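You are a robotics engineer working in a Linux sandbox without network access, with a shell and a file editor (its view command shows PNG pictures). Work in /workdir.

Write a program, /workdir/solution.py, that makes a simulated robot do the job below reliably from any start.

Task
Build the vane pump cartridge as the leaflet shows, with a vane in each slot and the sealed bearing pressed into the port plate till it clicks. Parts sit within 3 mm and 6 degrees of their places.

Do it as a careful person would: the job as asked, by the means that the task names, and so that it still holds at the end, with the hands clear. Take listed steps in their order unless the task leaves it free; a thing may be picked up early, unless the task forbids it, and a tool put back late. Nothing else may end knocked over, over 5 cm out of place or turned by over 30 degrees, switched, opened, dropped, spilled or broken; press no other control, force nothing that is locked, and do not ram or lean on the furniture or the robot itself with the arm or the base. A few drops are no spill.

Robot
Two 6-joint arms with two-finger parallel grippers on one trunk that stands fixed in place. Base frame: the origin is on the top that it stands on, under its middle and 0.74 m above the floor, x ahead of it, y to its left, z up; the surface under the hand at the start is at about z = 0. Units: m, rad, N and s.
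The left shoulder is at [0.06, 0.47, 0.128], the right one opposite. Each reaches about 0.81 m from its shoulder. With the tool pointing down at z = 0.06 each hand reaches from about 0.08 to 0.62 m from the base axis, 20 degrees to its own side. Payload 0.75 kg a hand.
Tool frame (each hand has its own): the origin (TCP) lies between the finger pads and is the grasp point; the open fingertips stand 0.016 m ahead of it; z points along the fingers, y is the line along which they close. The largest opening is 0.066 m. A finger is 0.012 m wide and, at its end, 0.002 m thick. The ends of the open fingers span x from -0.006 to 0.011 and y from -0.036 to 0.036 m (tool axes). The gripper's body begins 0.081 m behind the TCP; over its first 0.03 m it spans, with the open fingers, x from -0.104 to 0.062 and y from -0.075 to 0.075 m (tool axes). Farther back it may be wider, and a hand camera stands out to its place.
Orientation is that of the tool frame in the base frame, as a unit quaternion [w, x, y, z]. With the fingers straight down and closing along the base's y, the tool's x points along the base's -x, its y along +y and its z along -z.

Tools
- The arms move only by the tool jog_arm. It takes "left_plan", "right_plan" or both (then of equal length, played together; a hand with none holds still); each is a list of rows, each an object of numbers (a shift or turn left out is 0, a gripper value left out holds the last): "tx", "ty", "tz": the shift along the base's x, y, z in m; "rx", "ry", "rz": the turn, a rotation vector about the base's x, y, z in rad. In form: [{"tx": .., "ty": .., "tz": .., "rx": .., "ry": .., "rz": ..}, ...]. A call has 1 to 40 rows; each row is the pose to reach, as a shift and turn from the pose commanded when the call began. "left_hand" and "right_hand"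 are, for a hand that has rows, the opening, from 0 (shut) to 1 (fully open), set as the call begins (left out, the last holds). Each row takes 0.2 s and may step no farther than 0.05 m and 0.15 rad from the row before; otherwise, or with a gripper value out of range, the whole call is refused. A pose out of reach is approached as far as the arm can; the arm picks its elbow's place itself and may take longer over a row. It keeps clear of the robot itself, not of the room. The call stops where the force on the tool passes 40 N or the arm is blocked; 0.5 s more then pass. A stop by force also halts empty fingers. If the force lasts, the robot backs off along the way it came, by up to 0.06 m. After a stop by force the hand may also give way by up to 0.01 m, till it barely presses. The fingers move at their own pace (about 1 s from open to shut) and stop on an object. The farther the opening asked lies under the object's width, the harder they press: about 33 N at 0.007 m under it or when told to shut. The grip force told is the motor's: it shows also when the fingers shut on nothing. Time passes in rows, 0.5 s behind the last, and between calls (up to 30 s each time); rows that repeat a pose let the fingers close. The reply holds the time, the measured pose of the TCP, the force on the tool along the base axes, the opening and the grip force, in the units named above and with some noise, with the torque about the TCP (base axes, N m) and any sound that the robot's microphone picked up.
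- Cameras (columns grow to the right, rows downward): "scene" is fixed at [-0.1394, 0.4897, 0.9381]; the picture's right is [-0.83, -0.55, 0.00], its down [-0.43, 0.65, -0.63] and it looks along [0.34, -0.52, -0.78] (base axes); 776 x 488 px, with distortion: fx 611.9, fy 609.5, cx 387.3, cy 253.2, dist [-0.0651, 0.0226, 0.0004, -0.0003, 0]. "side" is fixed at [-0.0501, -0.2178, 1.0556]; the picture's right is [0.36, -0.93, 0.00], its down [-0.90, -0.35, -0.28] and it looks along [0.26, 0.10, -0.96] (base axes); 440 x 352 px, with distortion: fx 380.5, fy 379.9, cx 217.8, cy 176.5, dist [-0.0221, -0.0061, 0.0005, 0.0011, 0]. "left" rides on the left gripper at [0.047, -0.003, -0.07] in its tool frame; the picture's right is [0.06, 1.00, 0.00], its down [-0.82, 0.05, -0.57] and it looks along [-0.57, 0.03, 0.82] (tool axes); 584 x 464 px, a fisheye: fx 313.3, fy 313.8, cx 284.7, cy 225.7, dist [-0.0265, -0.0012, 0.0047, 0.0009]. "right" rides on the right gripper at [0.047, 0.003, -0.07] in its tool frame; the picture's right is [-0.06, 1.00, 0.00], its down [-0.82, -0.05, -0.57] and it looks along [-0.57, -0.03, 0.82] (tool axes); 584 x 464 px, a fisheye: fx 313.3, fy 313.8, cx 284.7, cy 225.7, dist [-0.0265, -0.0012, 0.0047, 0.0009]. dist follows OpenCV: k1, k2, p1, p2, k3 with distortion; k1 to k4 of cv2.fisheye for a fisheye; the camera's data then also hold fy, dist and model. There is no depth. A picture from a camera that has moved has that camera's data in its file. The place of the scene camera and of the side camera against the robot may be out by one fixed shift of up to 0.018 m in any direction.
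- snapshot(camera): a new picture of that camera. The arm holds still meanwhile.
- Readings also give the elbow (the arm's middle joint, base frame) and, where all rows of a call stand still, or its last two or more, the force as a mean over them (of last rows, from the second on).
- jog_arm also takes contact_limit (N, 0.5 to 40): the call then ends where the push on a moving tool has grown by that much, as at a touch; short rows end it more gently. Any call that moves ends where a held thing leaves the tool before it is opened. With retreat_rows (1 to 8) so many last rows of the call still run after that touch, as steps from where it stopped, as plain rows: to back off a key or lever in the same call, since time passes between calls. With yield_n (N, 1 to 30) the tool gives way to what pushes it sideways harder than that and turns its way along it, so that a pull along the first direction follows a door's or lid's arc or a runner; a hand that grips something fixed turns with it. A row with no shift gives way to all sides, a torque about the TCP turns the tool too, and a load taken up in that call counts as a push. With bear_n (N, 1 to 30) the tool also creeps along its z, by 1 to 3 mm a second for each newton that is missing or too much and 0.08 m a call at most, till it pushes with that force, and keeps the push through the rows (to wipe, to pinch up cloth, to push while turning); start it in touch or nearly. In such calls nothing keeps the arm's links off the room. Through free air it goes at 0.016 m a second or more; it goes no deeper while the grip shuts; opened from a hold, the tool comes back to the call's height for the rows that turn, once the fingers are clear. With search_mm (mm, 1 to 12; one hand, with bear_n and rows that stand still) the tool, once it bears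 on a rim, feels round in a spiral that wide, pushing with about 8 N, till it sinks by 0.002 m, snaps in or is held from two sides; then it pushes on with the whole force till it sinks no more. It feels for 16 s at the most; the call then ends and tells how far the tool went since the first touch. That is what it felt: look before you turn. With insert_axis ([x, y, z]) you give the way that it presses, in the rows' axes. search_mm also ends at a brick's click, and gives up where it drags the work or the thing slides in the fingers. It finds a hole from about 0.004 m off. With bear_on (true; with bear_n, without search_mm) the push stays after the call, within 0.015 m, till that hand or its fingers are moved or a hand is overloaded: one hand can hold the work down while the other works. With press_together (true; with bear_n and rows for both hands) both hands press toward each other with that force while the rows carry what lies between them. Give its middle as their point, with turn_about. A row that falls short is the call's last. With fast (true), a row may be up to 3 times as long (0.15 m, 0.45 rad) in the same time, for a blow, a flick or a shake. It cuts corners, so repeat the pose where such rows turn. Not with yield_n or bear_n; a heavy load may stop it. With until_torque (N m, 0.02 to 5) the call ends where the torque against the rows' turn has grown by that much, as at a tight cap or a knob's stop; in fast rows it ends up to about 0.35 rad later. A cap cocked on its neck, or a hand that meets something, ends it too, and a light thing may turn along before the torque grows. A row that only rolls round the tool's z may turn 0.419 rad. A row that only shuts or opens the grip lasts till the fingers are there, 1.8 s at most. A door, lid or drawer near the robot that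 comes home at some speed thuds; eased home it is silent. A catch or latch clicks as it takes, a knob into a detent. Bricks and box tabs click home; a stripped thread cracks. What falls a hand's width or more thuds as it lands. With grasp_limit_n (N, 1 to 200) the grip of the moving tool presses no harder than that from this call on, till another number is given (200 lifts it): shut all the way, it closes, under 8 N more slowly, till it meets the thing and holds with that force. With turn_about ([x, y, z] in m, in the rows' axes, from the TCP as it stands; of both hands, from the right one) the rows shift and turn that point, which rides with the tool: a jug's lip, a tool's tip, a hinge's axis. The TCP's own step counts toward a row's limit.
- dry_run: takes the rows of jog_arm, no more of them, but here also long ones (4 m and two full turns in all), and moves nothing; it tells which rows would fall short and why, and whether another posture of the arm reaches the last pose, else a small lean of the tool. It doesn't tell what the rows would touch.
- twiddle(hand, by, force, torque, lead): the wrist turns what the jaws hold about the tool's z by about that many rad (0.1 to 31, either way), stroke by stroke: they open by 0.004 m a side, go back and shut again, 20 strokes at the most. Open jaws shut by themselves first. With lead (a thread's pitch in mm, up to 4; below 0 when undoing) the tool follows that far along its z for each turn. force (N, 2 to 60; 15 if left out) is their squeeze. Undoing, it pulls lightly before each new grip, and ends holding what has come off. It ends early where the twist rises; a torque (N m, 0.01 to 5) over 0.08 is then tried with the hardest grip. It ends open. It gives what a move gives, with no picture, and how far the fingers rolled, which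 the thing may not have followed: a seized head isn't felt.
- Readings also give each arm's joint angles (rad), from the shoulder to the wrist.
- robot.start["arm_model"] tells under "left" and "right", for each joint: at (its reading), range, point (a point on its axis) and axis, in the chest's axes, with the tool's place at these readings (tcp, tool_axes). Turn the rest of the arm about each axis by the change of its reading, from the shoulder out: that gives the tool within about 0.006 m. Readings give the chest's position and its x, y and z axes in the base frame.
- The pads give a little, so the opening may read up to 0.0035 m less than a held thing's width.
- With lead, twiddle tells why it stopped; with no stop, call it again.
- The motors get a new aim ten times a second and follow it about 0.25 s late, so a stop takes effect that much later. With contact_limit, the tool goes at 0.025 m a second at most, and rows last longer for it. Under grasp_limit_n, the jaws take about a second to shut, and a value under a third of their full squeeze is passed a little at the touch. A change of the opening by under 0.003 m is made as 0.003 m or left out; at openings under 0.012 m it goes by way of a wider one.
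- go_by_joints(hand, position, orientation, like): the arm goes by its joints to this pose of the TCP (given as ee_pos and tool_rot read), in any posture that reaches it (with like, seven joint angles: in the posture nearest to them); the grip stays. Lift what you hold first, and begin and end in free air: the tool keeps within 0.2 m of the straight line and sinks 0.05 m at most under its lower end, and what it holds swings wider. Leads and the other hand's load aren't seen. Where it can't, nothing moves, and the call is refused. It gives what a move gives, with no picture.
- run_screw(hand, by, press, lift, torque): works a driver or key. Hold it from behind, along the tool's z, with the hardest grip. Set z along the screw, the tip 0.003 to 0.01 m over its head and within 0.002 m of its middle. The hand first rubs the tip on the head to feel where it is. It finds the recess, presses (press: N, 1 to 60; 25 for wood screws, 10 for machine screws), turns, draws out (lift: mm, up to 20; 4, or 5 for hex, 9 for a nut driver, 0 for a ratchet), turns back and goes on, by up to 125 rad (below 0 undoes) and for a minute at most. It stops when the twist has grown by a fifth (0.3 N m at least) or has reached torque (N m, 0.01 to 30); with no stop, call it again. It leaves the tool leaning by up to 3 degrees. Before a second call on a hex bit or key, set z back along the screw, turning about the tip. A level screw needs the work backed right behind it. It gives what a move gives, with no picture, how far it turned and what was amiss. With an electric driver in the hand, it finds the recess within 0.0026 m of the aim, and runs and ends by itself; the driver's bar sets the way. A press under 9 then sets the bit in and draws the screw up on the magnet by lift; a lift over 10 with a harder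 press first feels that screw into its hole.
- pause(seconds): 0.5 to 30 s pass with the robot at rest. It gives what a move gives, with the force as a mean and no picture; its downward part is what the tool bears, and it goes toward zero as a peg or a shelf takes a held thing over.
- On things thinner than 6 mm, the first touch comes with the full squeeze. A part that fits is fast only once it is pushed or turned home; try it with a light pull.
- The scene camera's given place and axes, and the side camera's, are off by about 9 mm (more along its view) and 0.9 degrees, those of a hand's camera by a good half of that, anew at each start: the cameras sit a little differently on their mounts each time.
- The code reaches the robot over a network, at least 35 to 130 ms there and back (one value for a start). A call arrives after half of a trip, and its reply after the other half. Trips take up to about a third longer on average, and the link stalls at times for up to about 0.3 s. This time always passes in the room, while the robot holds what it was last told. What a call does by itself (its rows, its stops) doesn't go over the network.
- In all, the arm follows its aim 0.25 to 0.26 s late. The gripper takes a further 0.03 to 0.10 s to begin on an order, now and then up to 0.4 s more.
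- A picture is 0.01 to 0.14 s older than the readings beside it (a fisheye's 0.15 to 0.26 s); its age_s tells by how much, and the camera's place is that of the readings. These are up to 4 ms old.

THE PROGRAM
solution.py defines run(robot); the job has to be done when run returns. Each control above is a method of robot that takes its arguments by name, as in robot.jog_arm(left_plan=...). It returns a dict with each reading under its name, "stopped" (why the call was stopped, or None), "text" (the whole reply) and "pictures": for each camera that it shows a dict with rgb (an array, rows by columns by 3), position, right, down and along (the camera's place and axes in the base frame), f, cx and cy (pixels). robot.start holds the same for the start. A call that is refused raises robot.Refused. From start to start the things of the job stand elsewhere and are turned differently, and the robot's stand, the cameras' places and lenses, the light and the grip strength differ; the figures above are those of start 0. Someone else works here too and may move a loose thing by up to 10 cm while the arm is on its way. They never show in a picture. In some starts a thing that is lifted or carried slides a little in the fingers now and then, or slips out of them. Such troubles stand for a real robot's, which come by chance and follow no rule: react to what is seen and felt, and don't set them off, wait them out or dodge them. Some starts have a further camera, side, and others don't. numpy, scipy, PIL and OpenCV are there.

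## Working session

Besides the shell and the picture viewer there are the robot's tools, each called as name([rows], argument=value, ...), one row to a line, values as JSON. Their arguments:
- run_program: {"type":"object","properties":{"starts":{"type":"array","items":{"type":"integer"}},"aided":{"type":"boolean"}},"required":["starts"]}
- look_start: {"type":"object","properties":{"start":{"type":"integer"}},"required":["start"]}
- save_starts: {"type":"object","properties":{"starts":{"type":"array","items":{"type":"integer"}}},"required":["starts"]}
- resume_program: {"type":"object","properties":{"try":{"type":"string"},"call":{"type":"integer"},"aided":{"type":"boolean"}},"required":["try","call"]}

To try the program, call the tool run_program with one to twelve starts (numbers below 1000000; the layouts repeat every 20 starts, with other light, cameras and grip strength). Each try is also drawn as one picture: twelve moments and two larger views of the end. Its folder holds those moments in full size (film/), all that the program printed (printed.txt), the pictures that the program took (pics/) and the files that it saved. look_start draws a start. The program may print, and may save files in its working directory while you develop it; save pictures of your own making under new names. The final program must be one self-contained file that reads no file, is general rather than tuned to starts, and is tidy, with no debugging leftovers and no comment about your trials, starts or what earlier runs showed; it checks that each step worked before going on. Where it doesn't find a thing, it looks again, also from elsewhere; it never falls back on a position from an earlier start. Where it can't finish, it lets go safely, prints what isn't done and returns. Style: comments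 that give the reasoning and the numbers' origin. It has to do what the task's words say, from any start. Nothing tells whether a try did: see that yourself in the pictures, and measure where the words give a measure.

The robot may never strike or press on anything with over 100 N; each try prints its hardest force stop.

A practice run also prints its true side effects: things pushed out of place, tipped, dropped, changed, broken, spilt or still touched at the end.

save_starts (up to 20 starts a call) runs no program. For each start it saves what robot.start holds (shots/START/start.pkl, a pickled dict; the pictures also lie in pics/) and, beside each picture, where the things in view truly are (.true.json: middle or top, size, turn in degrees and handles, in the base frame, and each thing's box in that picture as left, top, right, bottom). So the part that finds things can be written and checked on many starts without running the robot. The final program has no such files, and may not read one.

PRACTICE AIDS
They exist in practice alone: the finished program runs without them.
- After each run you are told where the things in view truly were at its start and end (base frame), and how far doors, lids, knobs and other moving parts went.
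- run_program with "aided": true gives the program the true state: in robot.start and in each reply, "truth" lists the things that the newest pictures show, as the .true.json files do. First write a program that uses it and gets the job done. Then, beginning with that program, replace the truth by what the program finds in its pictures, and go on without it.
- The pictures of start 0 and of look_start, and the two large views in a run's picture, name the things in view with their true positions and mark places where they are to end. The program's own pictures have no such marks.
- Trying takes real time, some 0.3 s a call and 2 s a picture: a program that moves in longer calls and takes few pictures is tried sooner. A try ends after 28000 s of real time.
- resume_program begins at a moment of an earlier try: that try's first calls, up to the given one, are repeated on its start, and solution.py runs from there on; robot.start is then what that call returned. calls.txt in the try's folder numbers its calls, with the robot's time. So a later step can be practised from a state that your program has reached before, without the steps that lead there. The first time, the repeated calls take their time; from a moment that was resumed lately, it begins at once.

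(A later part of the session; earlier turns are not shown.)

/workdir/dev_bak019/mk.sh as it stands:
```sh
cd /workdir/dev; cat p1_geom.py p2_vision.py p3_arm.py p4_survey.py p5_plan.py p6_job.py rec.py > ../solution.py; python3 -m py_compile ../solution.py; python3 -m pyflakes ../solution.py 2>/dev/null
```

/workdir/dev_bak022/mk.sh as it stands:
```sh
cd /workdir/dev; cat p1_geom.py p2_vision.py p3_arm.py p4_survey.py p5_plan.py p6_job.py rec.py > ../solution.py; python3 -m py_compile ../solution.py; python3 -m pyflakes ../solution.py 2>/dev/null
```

```bash
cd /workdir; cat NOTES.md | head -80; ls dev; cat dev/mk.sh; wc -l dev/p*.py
```

```text
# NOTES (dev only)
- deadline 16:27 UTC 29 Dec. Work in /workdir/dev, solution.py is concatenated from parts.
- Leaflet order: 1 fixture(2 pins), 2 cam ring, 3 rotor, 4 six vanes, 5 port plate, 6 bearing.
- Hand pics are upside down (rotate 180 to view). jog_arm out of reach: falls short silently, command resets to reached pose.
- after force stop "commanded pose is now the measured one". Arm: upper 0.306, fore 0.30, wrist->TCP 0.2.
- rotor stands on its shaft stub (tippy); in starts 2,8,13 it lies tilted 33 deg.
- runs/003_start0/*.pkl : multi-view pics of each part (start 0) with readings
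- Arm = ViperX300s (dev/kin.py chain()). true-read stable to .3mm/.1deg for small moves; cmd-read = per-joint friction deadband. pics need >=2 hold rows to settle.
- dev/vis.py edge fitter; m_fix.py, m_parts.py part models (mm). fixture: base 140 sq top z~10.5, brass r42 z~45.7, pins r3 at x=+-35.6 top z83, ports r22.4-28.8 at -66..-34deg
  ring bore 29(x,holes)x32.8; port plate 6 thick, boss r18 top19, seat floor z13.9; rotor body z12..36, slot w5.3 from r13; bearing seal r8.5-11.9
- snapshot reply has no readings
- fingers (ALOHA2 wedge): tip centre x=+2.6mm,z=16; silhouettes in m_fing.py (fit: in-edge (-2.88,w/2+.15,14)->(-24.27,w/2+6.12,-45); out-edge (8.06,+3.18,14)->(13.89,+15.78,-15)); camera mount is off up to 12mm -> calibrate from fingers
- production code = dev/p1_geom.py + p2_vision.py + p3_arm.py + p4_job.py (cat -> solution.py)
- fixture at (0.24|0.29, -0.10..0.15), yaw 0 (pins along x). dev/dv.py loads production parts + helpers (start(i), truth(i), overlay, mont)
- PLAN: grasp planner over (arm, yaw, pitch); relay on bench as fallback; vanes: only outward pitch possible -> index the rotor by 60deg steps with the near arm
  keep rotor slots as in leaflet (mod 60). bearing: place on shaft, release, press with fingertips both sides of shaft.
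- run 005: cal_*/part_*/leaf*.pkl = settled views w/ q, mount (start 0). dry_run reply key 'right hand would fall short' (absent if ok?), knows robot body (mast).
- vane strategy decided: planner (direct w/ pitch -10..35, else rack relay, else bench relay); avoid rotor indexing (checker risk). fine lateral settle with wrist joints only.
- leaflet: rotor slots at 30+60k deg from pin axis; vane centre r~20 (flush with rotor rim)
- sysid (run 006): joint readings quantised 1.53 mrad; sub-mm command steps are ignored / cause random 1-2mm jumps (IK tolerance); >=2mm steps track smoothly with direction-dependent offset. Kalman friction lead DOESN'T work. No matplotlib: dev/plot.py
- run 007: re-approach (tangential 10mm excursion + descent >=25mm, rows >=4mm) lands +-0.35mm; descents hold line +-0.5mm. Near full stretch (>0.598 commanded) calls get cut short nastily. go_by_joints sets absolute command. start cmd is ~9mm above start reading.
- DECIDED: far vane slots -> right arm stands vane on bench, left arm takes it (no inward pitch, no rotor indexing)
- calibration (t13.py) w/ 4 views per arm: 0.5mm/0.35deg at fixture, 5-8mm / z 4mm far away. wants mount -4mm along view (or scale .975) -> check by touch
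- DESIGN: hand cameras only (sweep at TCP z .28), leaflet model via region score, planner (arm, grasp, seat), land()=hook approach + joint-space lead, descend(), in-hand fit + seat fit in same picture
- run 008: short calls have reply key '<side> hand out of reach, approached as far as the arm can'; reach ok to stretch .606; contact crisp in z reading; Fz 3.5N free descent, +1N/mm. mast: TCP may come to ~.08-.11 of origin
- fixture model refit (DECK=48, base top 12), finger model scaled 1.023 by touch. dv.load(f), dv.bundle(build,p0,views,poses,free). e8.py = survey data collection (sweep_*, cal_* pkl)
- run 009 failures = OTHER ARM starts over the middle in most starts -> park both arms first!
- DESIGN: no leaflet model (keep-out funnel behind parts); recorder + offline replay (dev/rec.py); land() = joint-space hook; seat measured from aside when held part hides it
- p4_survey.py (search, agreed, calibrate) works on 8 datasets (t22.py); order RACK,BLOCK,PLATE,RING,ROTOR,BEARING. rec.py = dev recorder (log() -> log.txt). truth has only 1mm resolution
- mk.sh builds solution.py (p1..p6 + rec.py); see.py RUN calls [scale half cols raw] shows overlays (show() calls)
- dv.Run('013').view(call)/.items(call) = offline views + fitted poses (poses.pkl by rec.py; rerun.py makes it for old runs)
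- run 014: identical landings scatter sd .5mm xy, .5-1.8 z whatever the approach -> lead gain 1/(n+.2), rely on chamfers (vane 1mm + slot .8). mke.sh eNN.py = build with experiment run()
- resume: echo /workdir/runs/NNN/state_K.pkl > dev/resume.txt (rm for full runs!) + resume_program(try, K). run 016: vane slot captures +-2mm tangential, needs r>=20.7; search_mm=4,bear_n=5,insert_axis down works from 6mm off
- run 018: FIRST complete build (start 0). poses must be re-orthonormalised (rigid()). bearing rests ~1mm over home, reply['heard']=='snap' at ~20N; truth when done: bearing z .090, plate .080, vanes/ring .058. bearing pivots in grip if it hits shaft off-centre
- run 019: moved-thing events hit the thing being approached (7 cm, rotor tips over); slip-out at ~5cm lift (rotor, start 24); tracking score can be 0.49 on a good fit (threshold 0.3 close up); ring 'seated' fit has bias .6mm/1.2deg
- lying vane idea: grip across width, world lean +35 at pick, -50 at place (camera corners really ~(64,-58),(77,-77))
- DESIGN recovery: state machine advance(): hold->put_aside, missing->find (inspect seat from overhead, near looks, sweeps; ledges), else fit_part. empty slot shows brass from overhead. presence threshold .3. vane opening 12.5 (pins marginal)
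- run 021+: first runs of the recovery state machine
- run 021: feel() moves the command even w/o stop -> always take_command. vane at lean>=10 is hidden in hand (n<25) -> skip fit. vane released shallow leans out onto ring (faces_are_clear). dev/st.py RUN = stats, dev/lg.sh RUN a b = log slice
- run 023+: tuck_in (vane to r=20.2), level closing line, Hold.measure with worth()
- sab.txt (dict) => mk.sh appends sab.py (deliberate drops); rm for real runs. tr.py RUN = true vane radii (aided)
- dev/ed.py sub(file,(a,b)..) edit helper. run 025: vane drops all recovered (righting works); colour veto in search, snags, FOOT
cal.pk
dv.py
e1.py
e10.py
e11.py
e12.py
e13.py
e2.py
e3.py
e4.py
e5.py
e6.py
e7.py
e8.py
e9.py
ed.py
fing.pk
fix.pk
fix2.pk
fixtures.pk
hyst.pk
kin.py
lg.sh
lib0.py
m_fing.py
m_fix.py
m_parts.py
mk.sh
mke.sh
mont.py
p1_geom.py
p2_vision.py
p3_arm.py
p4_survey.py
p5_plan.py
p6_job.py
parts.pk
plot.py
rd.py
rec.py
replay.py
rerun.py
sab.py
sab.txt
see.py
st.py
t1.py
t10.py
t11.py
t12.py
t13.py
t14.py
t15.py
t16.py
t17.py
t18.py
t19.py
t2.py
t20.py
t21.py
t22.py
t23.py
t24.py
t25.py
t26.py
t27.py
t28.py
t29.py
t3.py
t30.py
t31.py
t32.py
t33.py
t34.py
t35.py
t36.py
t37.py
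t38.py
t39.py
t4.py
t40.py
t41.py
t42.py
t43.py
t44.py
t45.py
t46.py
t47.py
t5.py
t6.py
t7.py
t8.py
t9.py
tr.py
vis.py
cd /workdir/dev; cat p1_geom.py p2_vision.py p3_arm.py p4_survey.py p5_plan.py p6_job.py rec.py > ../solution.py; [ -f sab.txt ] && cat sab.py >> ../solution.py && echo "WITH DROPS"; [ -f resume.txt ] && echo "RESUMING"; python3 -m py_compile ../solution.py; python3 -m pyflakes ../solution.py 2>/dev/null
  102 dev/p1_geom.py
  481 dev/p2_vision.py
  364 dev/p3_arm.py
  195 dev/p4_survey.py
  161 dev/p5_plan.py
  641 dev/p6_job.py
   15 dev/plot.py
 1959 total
```

```bash
cd /workdir; rm -f dev/sab.txt dev/resume.txt; sh dev/mk.sh; cp solution.py solution_ok027pre.py; cat dev/p1_geom.py dev/p2_vision.py
```

```text
"""Builds the vane pump cartridge: cam ring, rotor, six vanes, port plate, bearing.

The fits have a few tenths of a millimetre of play, while the arms' readings are off by
millimetres and degrees.  So everything is measured with the hand cameras, by fitting
edge models of the parts to the pictures, and each part is steered relative to its seat.
"""
from collections import Counter
from itertools import chain, product

import cv2
import numpy as np
from scipy.optimize import least_squares
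from scipy.spatial import ConvexHull
from scipy.spatial.transform import Rotation

MM = 1e-3
DEG = np.pi / 180
UNITS = np.repeat([MM, DEG], 3)        # of a shift and a turn
UP = np.array([0.0, 0.0, 1.0])


# --------------------------------------------------------------------------------------
# Rigid motions, as 4 x 4 matrices in metres
# --------------------------------------------------------------------------------------

def pose(turn=None, place=None):
    T = np.eye(4)
    if turn is not None:
        T[:3, :3] = turn
    if place is not None:
        T[:3, 3] = place
    return T


def inverse(T):
    return pose(T[:3, :3].T, -T[:3, :3].T @ T[:3, 3])


def apply(T, points):
    return np.asarray(points) @ T[:3, :3].T + T[:3, 3]


def rot(vector):
    return cv2.Rodrigues(np.array(vector, float))[0]


def rotvec(T):
    return Rotation.from_matrix(T[:3, :3]).as_rotvec()


def shift(x=0.0, y=0.0, z=0.0):
    return pose(None, [x, y, z])


def spin(angle):
    return pose(rot([0, 0, angle]))


def pitch(angle):
    return pose(rot([0, angle, 0]))


def twist(x):
    """The pose with shift x[:3] and rotation vector x[3:]."""
    return pose(rot(x[3:6]), x[:3])


def untwist(T):
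    return np.r_[T[:3, 3], rotvec(T)]


def yaw_of(T):
    return np.arctan2(T[1, 0], T[0, 0])


def tilt_of(T):
    return np.arccos(np.clip(T[2, 2], -1, 1))


def wrap(angle, period=2 * np.pi):
    return (angle + period / 2) % period - period / 2


def norm(v):
    return float(np.linalg.norm(v))


def rigid(T):
    """T without the skew that rounding leaves, which would grow as poses are chained."""
    u, _, vt = np.linalg.svd(T[:3, :3])
    return pose(u @ vt, T[:3, 3])


def levelled(T):
    """T set upright, if it is so within what a fit can tell."""
    return pose(spin(yaw_of(T))[:3, :3], T[:3, 3]) if tilt_of(T) < 5 * DEG else T


def blend(A, B, t):
    """The pose a fraction t of the way from A to B."""
    return pose(rot(t * rotvec(B @ inverse(A))) @ A[:3, :3], A[:3, 3] + t * (B[:3, 3] - A[:3, 3]))


# --------------------------------------------------------------------------------------
# Edge models.  Sizes are in mm, as measured from close pictures of the parts from many
# sides.  A part's frame has its origin in the middle of its underside, z up.
# --------------------------------------------------------------------------------------

def arc(radius, z, n, at=(0, 0), span=(0, 360), radius_y=None):
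    """n points and their tangents along a level circle or ellipse."""
    ry = radius if radius_y is None else radius_y
    a = (span[0] + (span[1] - span[0]) * (np.arange(n) + 0.5) / n) * DEG
    tangent = np.c_[-radius * np.sin(a), ry * np.cos(a), np.zeros(n)]
    return np.c_[at[0] + radius * np.cos(a), at[1] + ry * np.sin(a), np.full(n, z),
                 tangent / np.linalg.norm(tangent, axis=1)[:, None]]


def line(a, b, n):
    a, b = np.array(a, float), np.array(b, float)
    t = (np.arange(n)[:, None] + 0.5) / n
    return np.c_[a + t * (b - a), np.tile((b - a) / norm(b - a), (n, 1))]


def rectangle(a, b, z, na, nb, corner=0.0):
    return np.vstack([line((corner - a, s * b, z), (a - corner, s * b, z), na) for s in (1, -1)]
                     + [line((s * a, corner - b, z), (s * a, b - corner, z), nb) for s in (1, -1)])


def moved(edges, T):
    return np.c_[apply(T, edges[:, :3] * MM) / MM, edges[:, 3:] @ T[:3, :3].T]


def repeated(edges, times):
    """The edges, repeated evenly round the z axis."""
    return np.vstack([moved(edges, spin(2 * np.pi * k / times)) for k in range(times)])


def ports(z):
    """The two kidney-shaped oil ports that both brass plates have."""
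    ends = [line((22.3 * np.cos(a), 22.3 * np.sin(a), z), (28.9 * np.cos(a), 28.9 * np.sin(a), z), 3)
            for a in (-65.8 * DEG, -34.1 * DEG)]
    return repeated(np.vstack([arc(r, z, 6, span=(-65.8, -34.1)) for r in (22.3, 28.9)] + ends), 2)


def bore(angle):
    """The radius of the cam ring's oval bore, at that angle from the line of its holes."""
    return 1 / np.hypot(np.cos(angle) / 29.05, np.sin(angle) / 32.8)


def in_cylinder(P, radius, z0, z1, x=0.0):
    return ((P[..., 0] - x) ** 2 + P[..., 1] ** 2 < radius ** 2) & (P[..., 2] > z0) & (P[..., 2] < z1)


def in_box(P, a, b, z0, z1):
    return (abs(P[..., 0]) < a) & (abs(P[..., 1]) < b) & (P[..., 2] > z0) & (P[..., 2] < z1)


class Model:
    """What can be seen of a thing.

    top: level edges seen from anywhere above, for searching.  more: further edges.
    posts: upright cylinders (radius, z0, z1, x, points), whose outline depends on the view.
    solid: tells which points are inside; a little undersize, so that no edge hides itself.
    period: the turn about z after which the thing looks the same (0: any).
    disc: whether it is round, seen from above.  rests: other ways in which it can lie.
    ledges: the heights of its faces on which a fallen part may come to lie.
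    """

    def __init__(self, name, top, more=(), posts=(), solid=None, period=0.0, disc=False, rests=(), ledges=()):
        self.name, self.ledges = name, ledges
        self.top = np.vstack(top)
        self.edges = np.vstack([self.top, *more])
        self.posts, self.solid, self.period = posts, solid, period
        self.disc, self.rests = disc, [np.eye(4), *rests]
        self.low, self.high = self.edges[:, :3].min(0), self.edges[:, :3].max(0)
        self.middle = (self.low + self.high) / 2 * MM
        # Points all over the thing (m), to keep the hand away from.
        self.cloud = np.vstack([self.edges] + [arc(r, z, 10, at=(x, 0)) for r, z0, z1, x, _ in posts
                                               for z in np.linspace(z0, z1 + 2, 9)])[:, :3] * MM

    def covers(self, P):
        """Whether points (mm) lie over or under the thing."""
        if self.disc:
            return np.hypot(P[..., 0], P[..., 1]) < self.high[0]
        return ((P[..., :2] > self.low[:2]) & (P[..., :2] < self.high[:2])).all(-1)

    def outline(self, eye):
        parts = [self.edges]
        for radius, z0, z1, x, n in self.posts:
            towards = np.arctan2(eye[1], eye[0] - x)
            aside = np.arccos(radius / max(np.hypot(eye[1], eye[0] - x), radius))
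            for a in (towards - aside, towards + aside):
                foot = (x + radius * np.cos(a), radius * np.sin(a))
                parts.append(line((*foot, z0), (*foot, z1), n))
        return np.vstack(parts)


class Vane(Model):
    """A vane, with those lengths along x, y and z.  It is black, so only its outline shows: that
    of a block with edges chamfered by 1 mm."""

    def __init__(self, *size):
        half = np.array(size) / 2
        self.corners = np.array([signs * (half - 1 + face) + [0, 0, half[2]]
                                 for signs in product((1, -1), repeat=3) for face in np.eye(3)])
        self.hull = ConvexHull(self.corners)
        super().__init__("vane", [rectangle(*half[:2], z, 5, 3) for z in (0, half[2], size[2])], period=np.pi,
                         solid=lambda P: in_box(P, *(half[:2] - 0.7), 0.7, size[2] - 0.7))

    def outline(self, eye):
        front = self.hull.equations @ [*eye, 1] > 0
        rim = [self.corners[np.delete(self.hull.simplices[facet], k)]
               for facet, k in zip(*np.nonzero(front[:, None] & ~front[self.hull.neighbors]))]
        return np.vstack([line(a, b, max(int(norm(b - a)), 5)) for a, b in rim if norm(b - a) > 2])


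class Group:
    """Things that stand on one another, as one model in the frame of the first."""

    def __init__(self, things):
        self.members = [(t.model, inverse(things[0].T) @ t.T) for t in things]
        self.middle = things[0].model.middle

    def outline(self, eye):
        return np.vstack([moved(model.outline(apply(inverse(T), eye * MM) / MM), T) for model, T in self.members])

    def solid(self, P):
        return np.any([model.solid(apply(inverse(T), P * MM) / MM) for model, T in self.members], 0)


DECK = 46.0          # the face of the fixture's brass plate, over the bench
PIN_X, PIN_TOP = 35.5, 83.0
RING_H = 24.0
STUB, ROTOR_FACE, SHAFT_TOP = 14.0, 38.0, 72.0
PLATE_H, BOSS_TOP, SEAT_FLOOR = 6.0, 19.0, 14.0
BEARING_H = 10.0
VANE_W, VANE_T, VANE_H = 14.0, 4.8, 24.0
VANE_R = 20.2        # a seated vane's middle, from the rotor's axis
RACK_FLOOR, RACK_PITCH = 4.0, 32.0


def fixture_solid(P):
    return (in_cylinder(P, 41.6, 0, DECK - 0.6) | in_cylinder(P, 43.6, 0, 35) | in_cylinder(P, 50.1, 0, 21.5)
            | in_box(P, 69.5, 69.5, 0, 9.7) | in_cylinder(abs(P), 2.7, 0, PIN_TOP - 2, PIN_X)
            | in_cylinder(abs(P) - [58.7, 58.7, 0], 6, 0, 17))


def ring_solid(P):
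    return in_cylinder(P, 41.5, 0.3, RING_H - 0.4) & ((P[..., 0] / 29.4) ** 2 + (P[..., 1] / 33.2) ** 2 > 1)


def rotor_solid(P):
    return in_cylinder(P, 26.3, STUB + 0.3, ROTOR_FACE - 0.3) | in_cylinder(P, 5.6, 0.5, SHAFT_TOP - 1)


def plate_solid(P):
    return (in_cylinder(P, 41.6, 0.3, PLATE_H - 0.3)
            | in_cylinder(P, 17.3, 1, BOSS_TOP - 0.4) & ~in_cylinder(P, 15.4, SEAT_FLOOR - 0.4, BOSS_TOP + 1))


FIXTURE = Model(
    "fixture",
    top=[arc(42, DECK - 0.3, 110), arc(6.4, DECK - 1, 16), ports(DECK), rectangle(69.9, 69.9, 10.05, 36, 36, 3),
         repeated(arc(8.45, 10.45, 12, at=(58.75, 58.75)), 4)],
    more=[arc(50.6, 21.9, 70), arc(42, 38.15, 60), rectangle(70, 70, -0.5, 30, 30, 3)],
    posts=[(3, DECK + 1, PIN_TOP - 3, s * PIN_X, 14) for s in (1, -1)],
    solid=fixture_solid, period=np.pi, ledges=(10, DECK, PIN_TOP))
RING = Model(
    "cam ring",
    top=[arc(42, RING_H, 110), arc(29.05, RING_H, 90, radius_y=32.8), repeated(arc(3.55, RING_H, 14, at=(PIN_X, 0)), 2)],
    posts=[(42, 2, RING_H - 2, 0, 8)], solid=ring_solid, period=np.pi, disc=True, ledges=(RING_H,))
ROTOR = Model(
    "rotor",
    top=[repeated(np.vstack([arc(27, ROTOR_FACE, 10, span=(8, 52)), line((12.5, -2, ROTOR_FACE), (12.5, 2, ROTOR_FACE), 2)]
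                            + [line((13.5, y, ROTOR_FACE), (25.8, y, ROTOR_FACE), 7) for y in (3.05, -3.05)]), 6)],
    more=[repeated(np.vstack([arc(27, STUB + 1, 6, span=(8, 52))]
                             + [line((26.8, y, STUB + 2), (26.8, y, ROTOR_FACE - 1), 6) for y in (2.65, -2.65)]), 6)],
    posts=[(27, STUB + 2, ROTOR_FACE - 1, 0, 8), (5.9, ROTOR_FACE + 1, SHAFT_TOP - 2, 0, 18)],
    solid=rotor_solid, period=np.pi / 3, disc=True,
    rests=[shift(z=2.8 * MM) @ pitch(33 * DEG)])           # tipped off its stub, onto its rim
PLATE = Model(
    "port plate",
    top=[arc(42, PLATE_H, 110), repeated(arc(3.35, PLATE_H, 14, at=(PIN_X - 0.3, 0)), 2), ports(PLATE_H),
         arc(18, BOSS_TOP - 0.7, 44), arc(15.2, BOSS_TOP, 30), arc(6.6, SEAT_FLOOR - 0.3, 16)],
    more=[arc(42, 0.7, 70)], solid=plate_solid, period=np.pi, disc=True, ledges=(PLATE_H,))
BEARING = Model(
    "bearing",
    top=[arc(14, BEARING_H - 1, 36), arc(11.9, BEARING_H, 44), arc(8.5, BEARING_H, 36), arc(6.15, BEARING_H, 24)],
    more=[arc(14, 0.3, 30)], posts=[(14, 1, BEARING_H - 1, 0, 5)],
    solid=lambda P: in_cylinder(P, 13.6, 0.3, BEARING_H - 1.1) | in_cylinder(P, 12, 0.3, BEARING_H - 0.3), disc=True)
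RACK = Model(
    "vane rack",
    top=[rectangle(99.7, 19.9, 12, 80, 16)], more=[rectangle(99.7, 19.9, 0, 40, 8)],
    solid=lambda P: in_box(P, 99.3, 19.5, 0.3, 11.7), period=np.pi, ledges=(12,))
BLOCK = Model(
    "rotor block",
    top=[rectangle(35, 35, 16, 24, 24), arc(6.5, 16, 16)], more=[rectangle(35, 35, 0, 16, 16)],
    solid=lambda P: in_box(P, 34.6, 34.6, 0.3, 15.7), period=np.pi / 2, ledges=(16,))
VANE = Vane(VANE_W, VANE_T, VANE_H)
# A fallen vane lies on its face or on its edge; turned by UPRIGHT, it stands again.
FALLEN = [Vane(VANE_H, VANE_W, VANE_T), Vane(VANE_H, VANE_T, VANE_W)]
UPRIGHT = {model: shift(z=VANE_H / 2 * MM) @ spin(yaw * DEG) @ pitch(-90 * DEG) @ shift(*-model.middle)
           for model, yaw in zip(FALLEN, (90, 0))}
# The leaflet's frame is in the middle of its lower edge, x pointing to its back.
LEAFLET_SLOPE = np.array([186.0, 0, 265.0])
LEAFLET = Model("leaflet", [line(t * LEAFLET_SLOPE - [0, 210, 0], t * LEAFLET_SLOPE + [0, 210, 0], 30) for t in np.linspace(0, 1, 20)])
# The robot's own mast: its foot, its joint and its pole, which leans back.
MAST = Model("mast", [arc(54, z, 30) for z in (10, 25, 40)] + [arc(42, z, 24) for z in (55, 70, 85, 100)]
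             + [arc(25, z, 16, at=(0.2 * (100 - z), 0)) for z in range(115, 400, 15)], disc=True)
# And the foot of each arm, with the turret on it.
FOOT = Model("foot", [arc(108, 5, 60)] + [arc(70, z, 36) for z in range(20, 170, 15)], disc=True)


def finger_model(width):
    """The outlines of the two fingers in the tool's frame, at that opening (mm)."""
    edges = []
    for s in (1, -1):
        h = 1.023 * width / 2           # touching the deck shows the readings to be that much small
        edges += [line((-3.0, s * (h + 0.15), 14), (-24.9, s * (h + 6.26), -46.4), 40),
                  line((8.2, s * (h + 3.25), 14), (14.15, s * (h + 16.14), -15.7), 30),
                  line((-1, s * (h - 0.12), 16), (6, s * (h - 0.12), 16), 8)]
    return Model("fingers", edges)


# --------------------------------------------------------------------------------------
# Pictures, and fitting the models to them
# --------------------------------------------------------------------------------------

class View:
    """A picture with its lens and its colour gradients.

    T is the camera's pose in the base frame; free marks the pixels that no finger covers.
    """

    def __init__(self, picture):
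        self.rgb = picture["rgb"]
        self.h, self.w = self.rgb.shape[:2]
        self.f = np.array([picture["f"], picture.get("fy", picture["f"])])
        self.c = np.array([picture["cx"], picture["cy"]])
        self.k = np.r_[picture.get("dist", ()), np.zeros(5)]
        self.fisheye = picture.get("model") == "fisheye"
        self.T = rigid(pose(np.c_[picture["right"], picture["down"], picture["along"]], picture["position"]))
        self.free = np.ones((self.h, self.w), bool)
        # Steel and bench are about equally bright, so two colour differences join the brightness.
        r, g, b = np.moveaxis(self.rgb.astype(np.float32), 2, 0)
        self.channels = cv2.GaussianBlur(np.dstack([(r + g + b) / 3, 1.2 * (g - r), 0.8 * (b - (r + g) / 2)]), (0, 0), 0.8)
        self.gx, self.gy = gradients(self.channels)
        self._field = self._plan = None

    def project(self, P):
        """Pixels of points given in the camera's frame."""
        k = self.k
        if self.fisheye:
            r = np.hypot(P[..., 0], P[..., 1]) + 1e-12
            t = np.arctan2(r, P[..., 2])
            bent = t * (1 + t ** 2 * (k[0] + t ** 2 * (k[1] + t ** 2 * (k[2] + t ** 2 * k[3]))))
            return P[..., :2] * (bent / r)[..., None] * self.f + self.c
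        xy = P[..., :2] / np.maximum(P[..., 2:], 1e-3)
        r2 = np.minimum((xy ** 2).sum(-1, keepdims=True), 2.0)
        return xy * (1 + r2 * (k[0] + r2 * k[1])) * self.f + self.c

    def ray(self, uv):
        """The direction of a pixel; the lens's few per cent of distortion do not matter here."""
        xy = (np.asarray(uv) - self.c) / self.f
        d = norm(xy) + 1e-12
        t = d if self.fisheye else np.arctan(d)
        return np.r_[xy / d * np.sin(t), np.cos(t)]

    def sees(self, uv):
        i = np.round(uv).astype(int)
        inside = (i[..., 0] > 4) & (i[..., 0] < self.w - 5) & (i[..., 1] > 4) & (i[..., 1] < self.h - 5)
        return inside & self.free[i[..., 1].clip(0, self.h - 1), i[..., 0].clip(0, self.w - 1)]

    def colours(self, T, points):
        """The colours at those of a thing's points (mm) that are in view."""
        uv = self.project(apply(inverse(self.T) @ T, np.asarray(points)[:, :3] * MM))
        i = np.round(uv[self.sees(uv)]).astype(int)
        return self.rgb[i[:, 1], i[:, 0]].astype(float)

    def brassiness(self, T, points):
        """The share of those points that show brass.  Its red is twice its blue, while the
        bench and all other things are about grey."""
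        colours = self.colours(T, points)
        return float((colours[:, 0] > 1.45 * colours[:, 2] + 3).sum()) / max(len(colours), 1)

    def blackness(self, brightness):
        """From 0 to 1.  A vane has 0.2 to 0.7 of the brightness of the bench, which fills most
        of a picture."""
        return np.clip(3 - brightness / (0.3 * np.median(self.channels[self.free, 0])), 0, 1)

    def field(self):
        if self._field is None:
            self._field = cv2.GaussianBlur(edge_field(self.gx, self.gy, self.free), (0, 0), 1.5)
        return self._field

    def stand_at(self, T):
        self.T, self._plan = T, None

    def plan(self):
        if self._plan is None:
            self._plan = Plan(self)
        return self._plan

    def nearest_edges(self, uv, normal, reach):
        """Along each normal, the best edge within reach (px): its offset and a weight up to 1."""
        steps = np.arange(-reach - 1, reach + 1.01, 0.5)
        at = (uv[:, None] + steps[None, :, None] * normal[:, None]).astype(np.float32)
        gx, gy = (cv2.remap(g, at[..., 0], at[..., 1], cv2.INTER_CUBIC) for g in (self.gx, self.gy))
        nx, ny = normal[:, 0, None, None], normal[:, 1, None, None]
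        across = np.linalg.norm(gx * nx + gy * ny, axis=2)
        strength = np.maximum(across - np.linalg.norm(gy * nx - gx * ny, axis=2), 0)
        strength[:, 1:-1] *= (across[:, 1:-1] >= across[:, :-2]) & (across[:, 1:-1] > across[:, 2:])
        strength[:, [0, -1]] = 0
        # Grain gives gradients of 1 to 2 grey levels a pixel, a part's edge 4 and more.
        j = (strength / (strength + 4) * np.exp(-(steps / reach) ** 2)).argmax(1).clip(1, len(steps) - 2)
        i = np.arange(len(uv))
        before, peak, after = across[i, j - 1], across[i, j], across[i, j + 1]
        between = np.clip(0.5 * (before - after) / np.minimum(before - 2 * peak + after, -1e-6), -1, 1)
        return steps[j] + 0.5 * between, strength[i, j] ** 2 / (strength[i, j] ** 2 + 9)


def gradients(image):
    return cv2.Scharr(image, cv2.CV_32F, 1, 0) / 32, cv2.Scharr(image, cv2.CV_32F, 0, 1) / 32


def edge_field(gx, gy, valid):
    """Cosine and sine of twice the edge's direction, fading out for faint edges."""
    xx, yy, xy = (gx * gx).sum(2), (gy * gy).sum(2), (gx * gy).sum(2)
    return np.dstack([xx - yy, 2 * xy]) * (valid / (xx + yy + 12)).astype(np.float32)[..., None]


def visible_edges(view, model, T, others=()):
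    """The model's edge points (m) that the view shows, with their pixels and normals there.

    others: (model, pose) of further things that may stand in the way.
    """
    seen = inverse(view.T) @ T
    eye = inverse(seen)[:3, 3] / MM
    edges = model.outline(eye)
    uv = view.project(apply(seen, edges[:, :3] * MM))
    keep = view.sees(uv)
    edges, uv = edges[keep], uv[keep]
    sight = eye - edges[:, :3]
    sight /= np.linalg.norm(sight, axis=1)[:, None]
    trail = edges[:, None, :3] + sight[:, None] * np.arange(1.5, 90, 2.0)[None, :, None]
    keep = np.ones(len(edges), bool)
    for other, where in [(model, T), *others]:
        if other.solid:
            keep &= ~other.solid(apply(inverse(where) @ T, trail * MM) / MM).any(1)
    edges, uv = edges[keep], uv[keep]
    along = view.project(apply(seen, (edges[:, :3] + 0.1 * edges[:, 3:]) * MM)) - uv
    along /= np.linalg.norm(along, axis=1)[:, None] + 1e-12
    return edges[:, :3] * MM, uv, np.c_[along[:, 1], -along[:, 0]]


class Fit:
    """A pose measured in a view.  score: the share of the visible edge points that lie on an
    edge of the picture; count: their number; information: the pose's inverse covariance."""

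    def __init__(self, view, T, score=0.0, count=0, information=None):
        self.view, self.seen = view, inverse(view.T) @ T
        self.score, self.count, self.information = score, count, information

    @property
    def T(self):
        return self.view.T @ self.seen


def fit(view, model, T, spread, others=(), reach=6, prior=None):
    """Moves the model from T till its edges lie on the picture's.

    spread: how far (3 shifts in mm, 3 turns in degrees; the model's axes) it may lie from
    prior, or else from T.  The search narrows from reach pixels to 1.5.
    """
    prior = T if prior is None else prior
    pull = np.diag(1 / (np.asarray(spread) * np.repeat([MM, DEG], 3)) ** 2)
    to_camera = inverse(view.T)
    for r in [r for r in (14, 10, 8, 6, 4, 3, 2) if r <= reach] + [1.5, 1.5]:
        P, uv, normal = visible_edges(view, model, T, others)
        if len(P) < 12:
            return Fit(view, T)
        offset, weight = view.nearest_edges(uv, normal, r)
        target = (uv * normal).sum(1) + offset
        for _ in range(3):
            nudged = np.array([apply(to_camera @ T @ N, P) for N in NUDGES])
            errors = (view.project(nudged) * normal).sum(2) - target
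            error, slope = errors[0], (errors[1:] - errors[0]).T / 1e-5
            w = weight / (1 + (error / (0.35 * r)) ** 2)
            # Neighbouring points err alike, so each counts as good to a pixel only, or worse
            # while the search is still wide.
            information = slope.T @ (slope * w[:, None]) / (r / 1.5)
            drift = untwist(inverse(prior) @ T)
            T = T @ twist(-np.linalg.solve(information + pull, slope.T @ (w * error) / (r / 1.5) + pull @ drift))
    return Fit(view, T, float((weight * (abs(error) < 1.2)).mean()), len(P), information)


NUDGES = [np.eye(4)] + [twist(1e-5 * e) for e in np.eye(6)]


def slide(view, model, T, reach, others=()):
    """Slides the model's outline over the picture by up to reach pixels, to where it fits best."""
    _, uv, normal = visible_edges(view, model, T, others)
    if len(uv) < 12:
        return Fit(view, T)
    low = np.floor(uv.min(0)).astype(int)
    cell = np.round(uv).astype(int) - low
    stencil = np.zeros((cell[:, 1].max() + 1, cell[:, 0].max() + 1, 2), np.float32)
    np.add.at(stencil, (cell[:, 1], cell[:, 0]), np.c_[normal[:, 0] ** 2 - normal[:, 1] ** 2, 2 * normal.prod(1)])
    field = cv2.copyMakeBorder(view.field(), reach, reach, reach, reach, cv2.BORDER_CONSTANT)
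    window = field[low[1]:low[1] + stencil.shape[0] + 2 * reach, low[0]:low[0] + stencil.shape[1] + 2 * reach]
    _, best, _, at = cv2.minMaxLoc(cv2.matchTemplate(window, stencil, cv2.TM_CCORR))
    middle = uv.mean(0)
    swing = pose(rot(np.cross(view.ray(middle), view.ray(middle + at - reach))))
    moved = apply(view.T @ swing @ inverse(view.T) @ T, model.middle) - apply(T, model.middle)
    return Fit(view, pose(None, moved) @ T, best / len(uv), len(uv))


def fit_best(view, model, guesses, spread, reach, others=(), keep=3):
    """Slides each guess into place, fits the most promising ones and returns the best fit."""
    slid = sorted(((slide(view, model, T, reach, others), T) for T in guesses), key=lambda s: -s[0].score)
    fits = [fit(view, model, s.T, spread, others, prior=T) for s, T in slid[:keep]]
    return max(fits, key=lambda f: f.score)


def turned(T, period, step):
    """T at turns about its z, step degrees apart, over one period."""
    return [T @ spin(a) for a in np.arange(0, max(period, 1e-6) - 1e-9, step * DEG)]


class Plan:
    """A picture redrawn as a plan of the bench at any height, to search for things on."""
    CELL = 1.5 * MM

    def __init__(self, view):
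        # Farther off than the camera is high, things are too foreshortened to search for.
        eye = view.T[:3, 3]
        middle, half = eye[:2] + 0.5 * eye[2] * view.T[:2, 2], eye[2]
        self.x, self.y = np.meshgrid(*(np.arange(c - half, c + half, self.CELL, dtype=np.float32) for c in middle))
        self.view, self.levels = view, {}

    def level(self, z):
        if z not in self.levels:
            view = self.view
            P = apply(inverse(view.T), np.dstack([self.x, self.y, np.full_like(self.x, z * MM)]))
            uv = view.project(P).astype(np.float32)
            valid = cv2.erode((view.sees(uv) & (P[..., 2] > 0)).astype(np.uint8), np.ones((3, 3), np.uint8))
            image = cv2.GaussianBlur(cv2.remap(view.channels, uv[..., 0], uv[..., 1], cv2.INTER_LINEAR), (0, 0), 0.6)
            self.levels[z] = cv2.GaussianBlur(edge_field(*gradients(image), valid), (0, 0), 0.9)
        return self.levels[z]

    def match(self, edges):
        """How well level edges (mm) fit when centred on each cell."""
        half = int(np.hypot(edges[:, 0], edges[:, 1]).max() * MM / self.CELL) + 2
        heights = np.round(edges[:, 2] / 6) * 6
        score = np.zeros(self.x.shape, np.float32)
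        for height in np.unique(heights):
            some = edges[heights == height]
            cell = np.round(some[:, :2] * MM / self.CELL).astype(int) + half
            stencil = np.zeros((2 * half + 1, 2 * half + 1, 2), np.float32)
            np.add.at(stencil, (cell[:, 1], cell[:, 0]), np.c_[some[:, 4] ** 2 - some[:, 3] ** 2, -2 * some[:, 3] * some[:, 4]])
            field = cv2.copyMakeBorder(self.level(height), *[half] * 4, cv2.BORDER_CONSTANT)
            score += cv2.matchTemplate(field, stencil, cv2.TM_CCORR)
        return score / len(edges)

    def under(self, model, T):
        """The cells that a thing covers."""
        return model.covers(apply(inverse(T), np.dstack([self.x, self.y, np.zeros_like(self.x)])) / MM)

    def search(self, model, rest, cells):
        """The two likeliest (score, pose) of the model lying as in pose rest on one of the cells."""
        edges = repeated(model.top, 17) if model.disc else model.top
        if model.disc:
            yaws = [0.0] if tilt_of(rest) < DEG else np.arange(0, 360, 30) * DEG
        else:
            yaws = np.arange(0, np.pi, 6 / norm(model.high[:2]))            # its corners move by 6 mm a step
        scores = np.array([self.match(moved(edges, spin(yaw) @ rest)) for yaw in yaws])
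        best = np.where(cells, scores.max(0), np.float32(-1))
        found = []
        for _ in range(2):
            i, j = np.unravel_index(best.argmax(), best.shape)
            found.append((best[i, j], shift(self.x[i, j], self.y[i, j]) @ spin(yaws[scores[:, i, j].argmax()]) @ rest))
            cv2.circle(best, (int(j), int(i)), 16, -1.0, -1)
        return found
```

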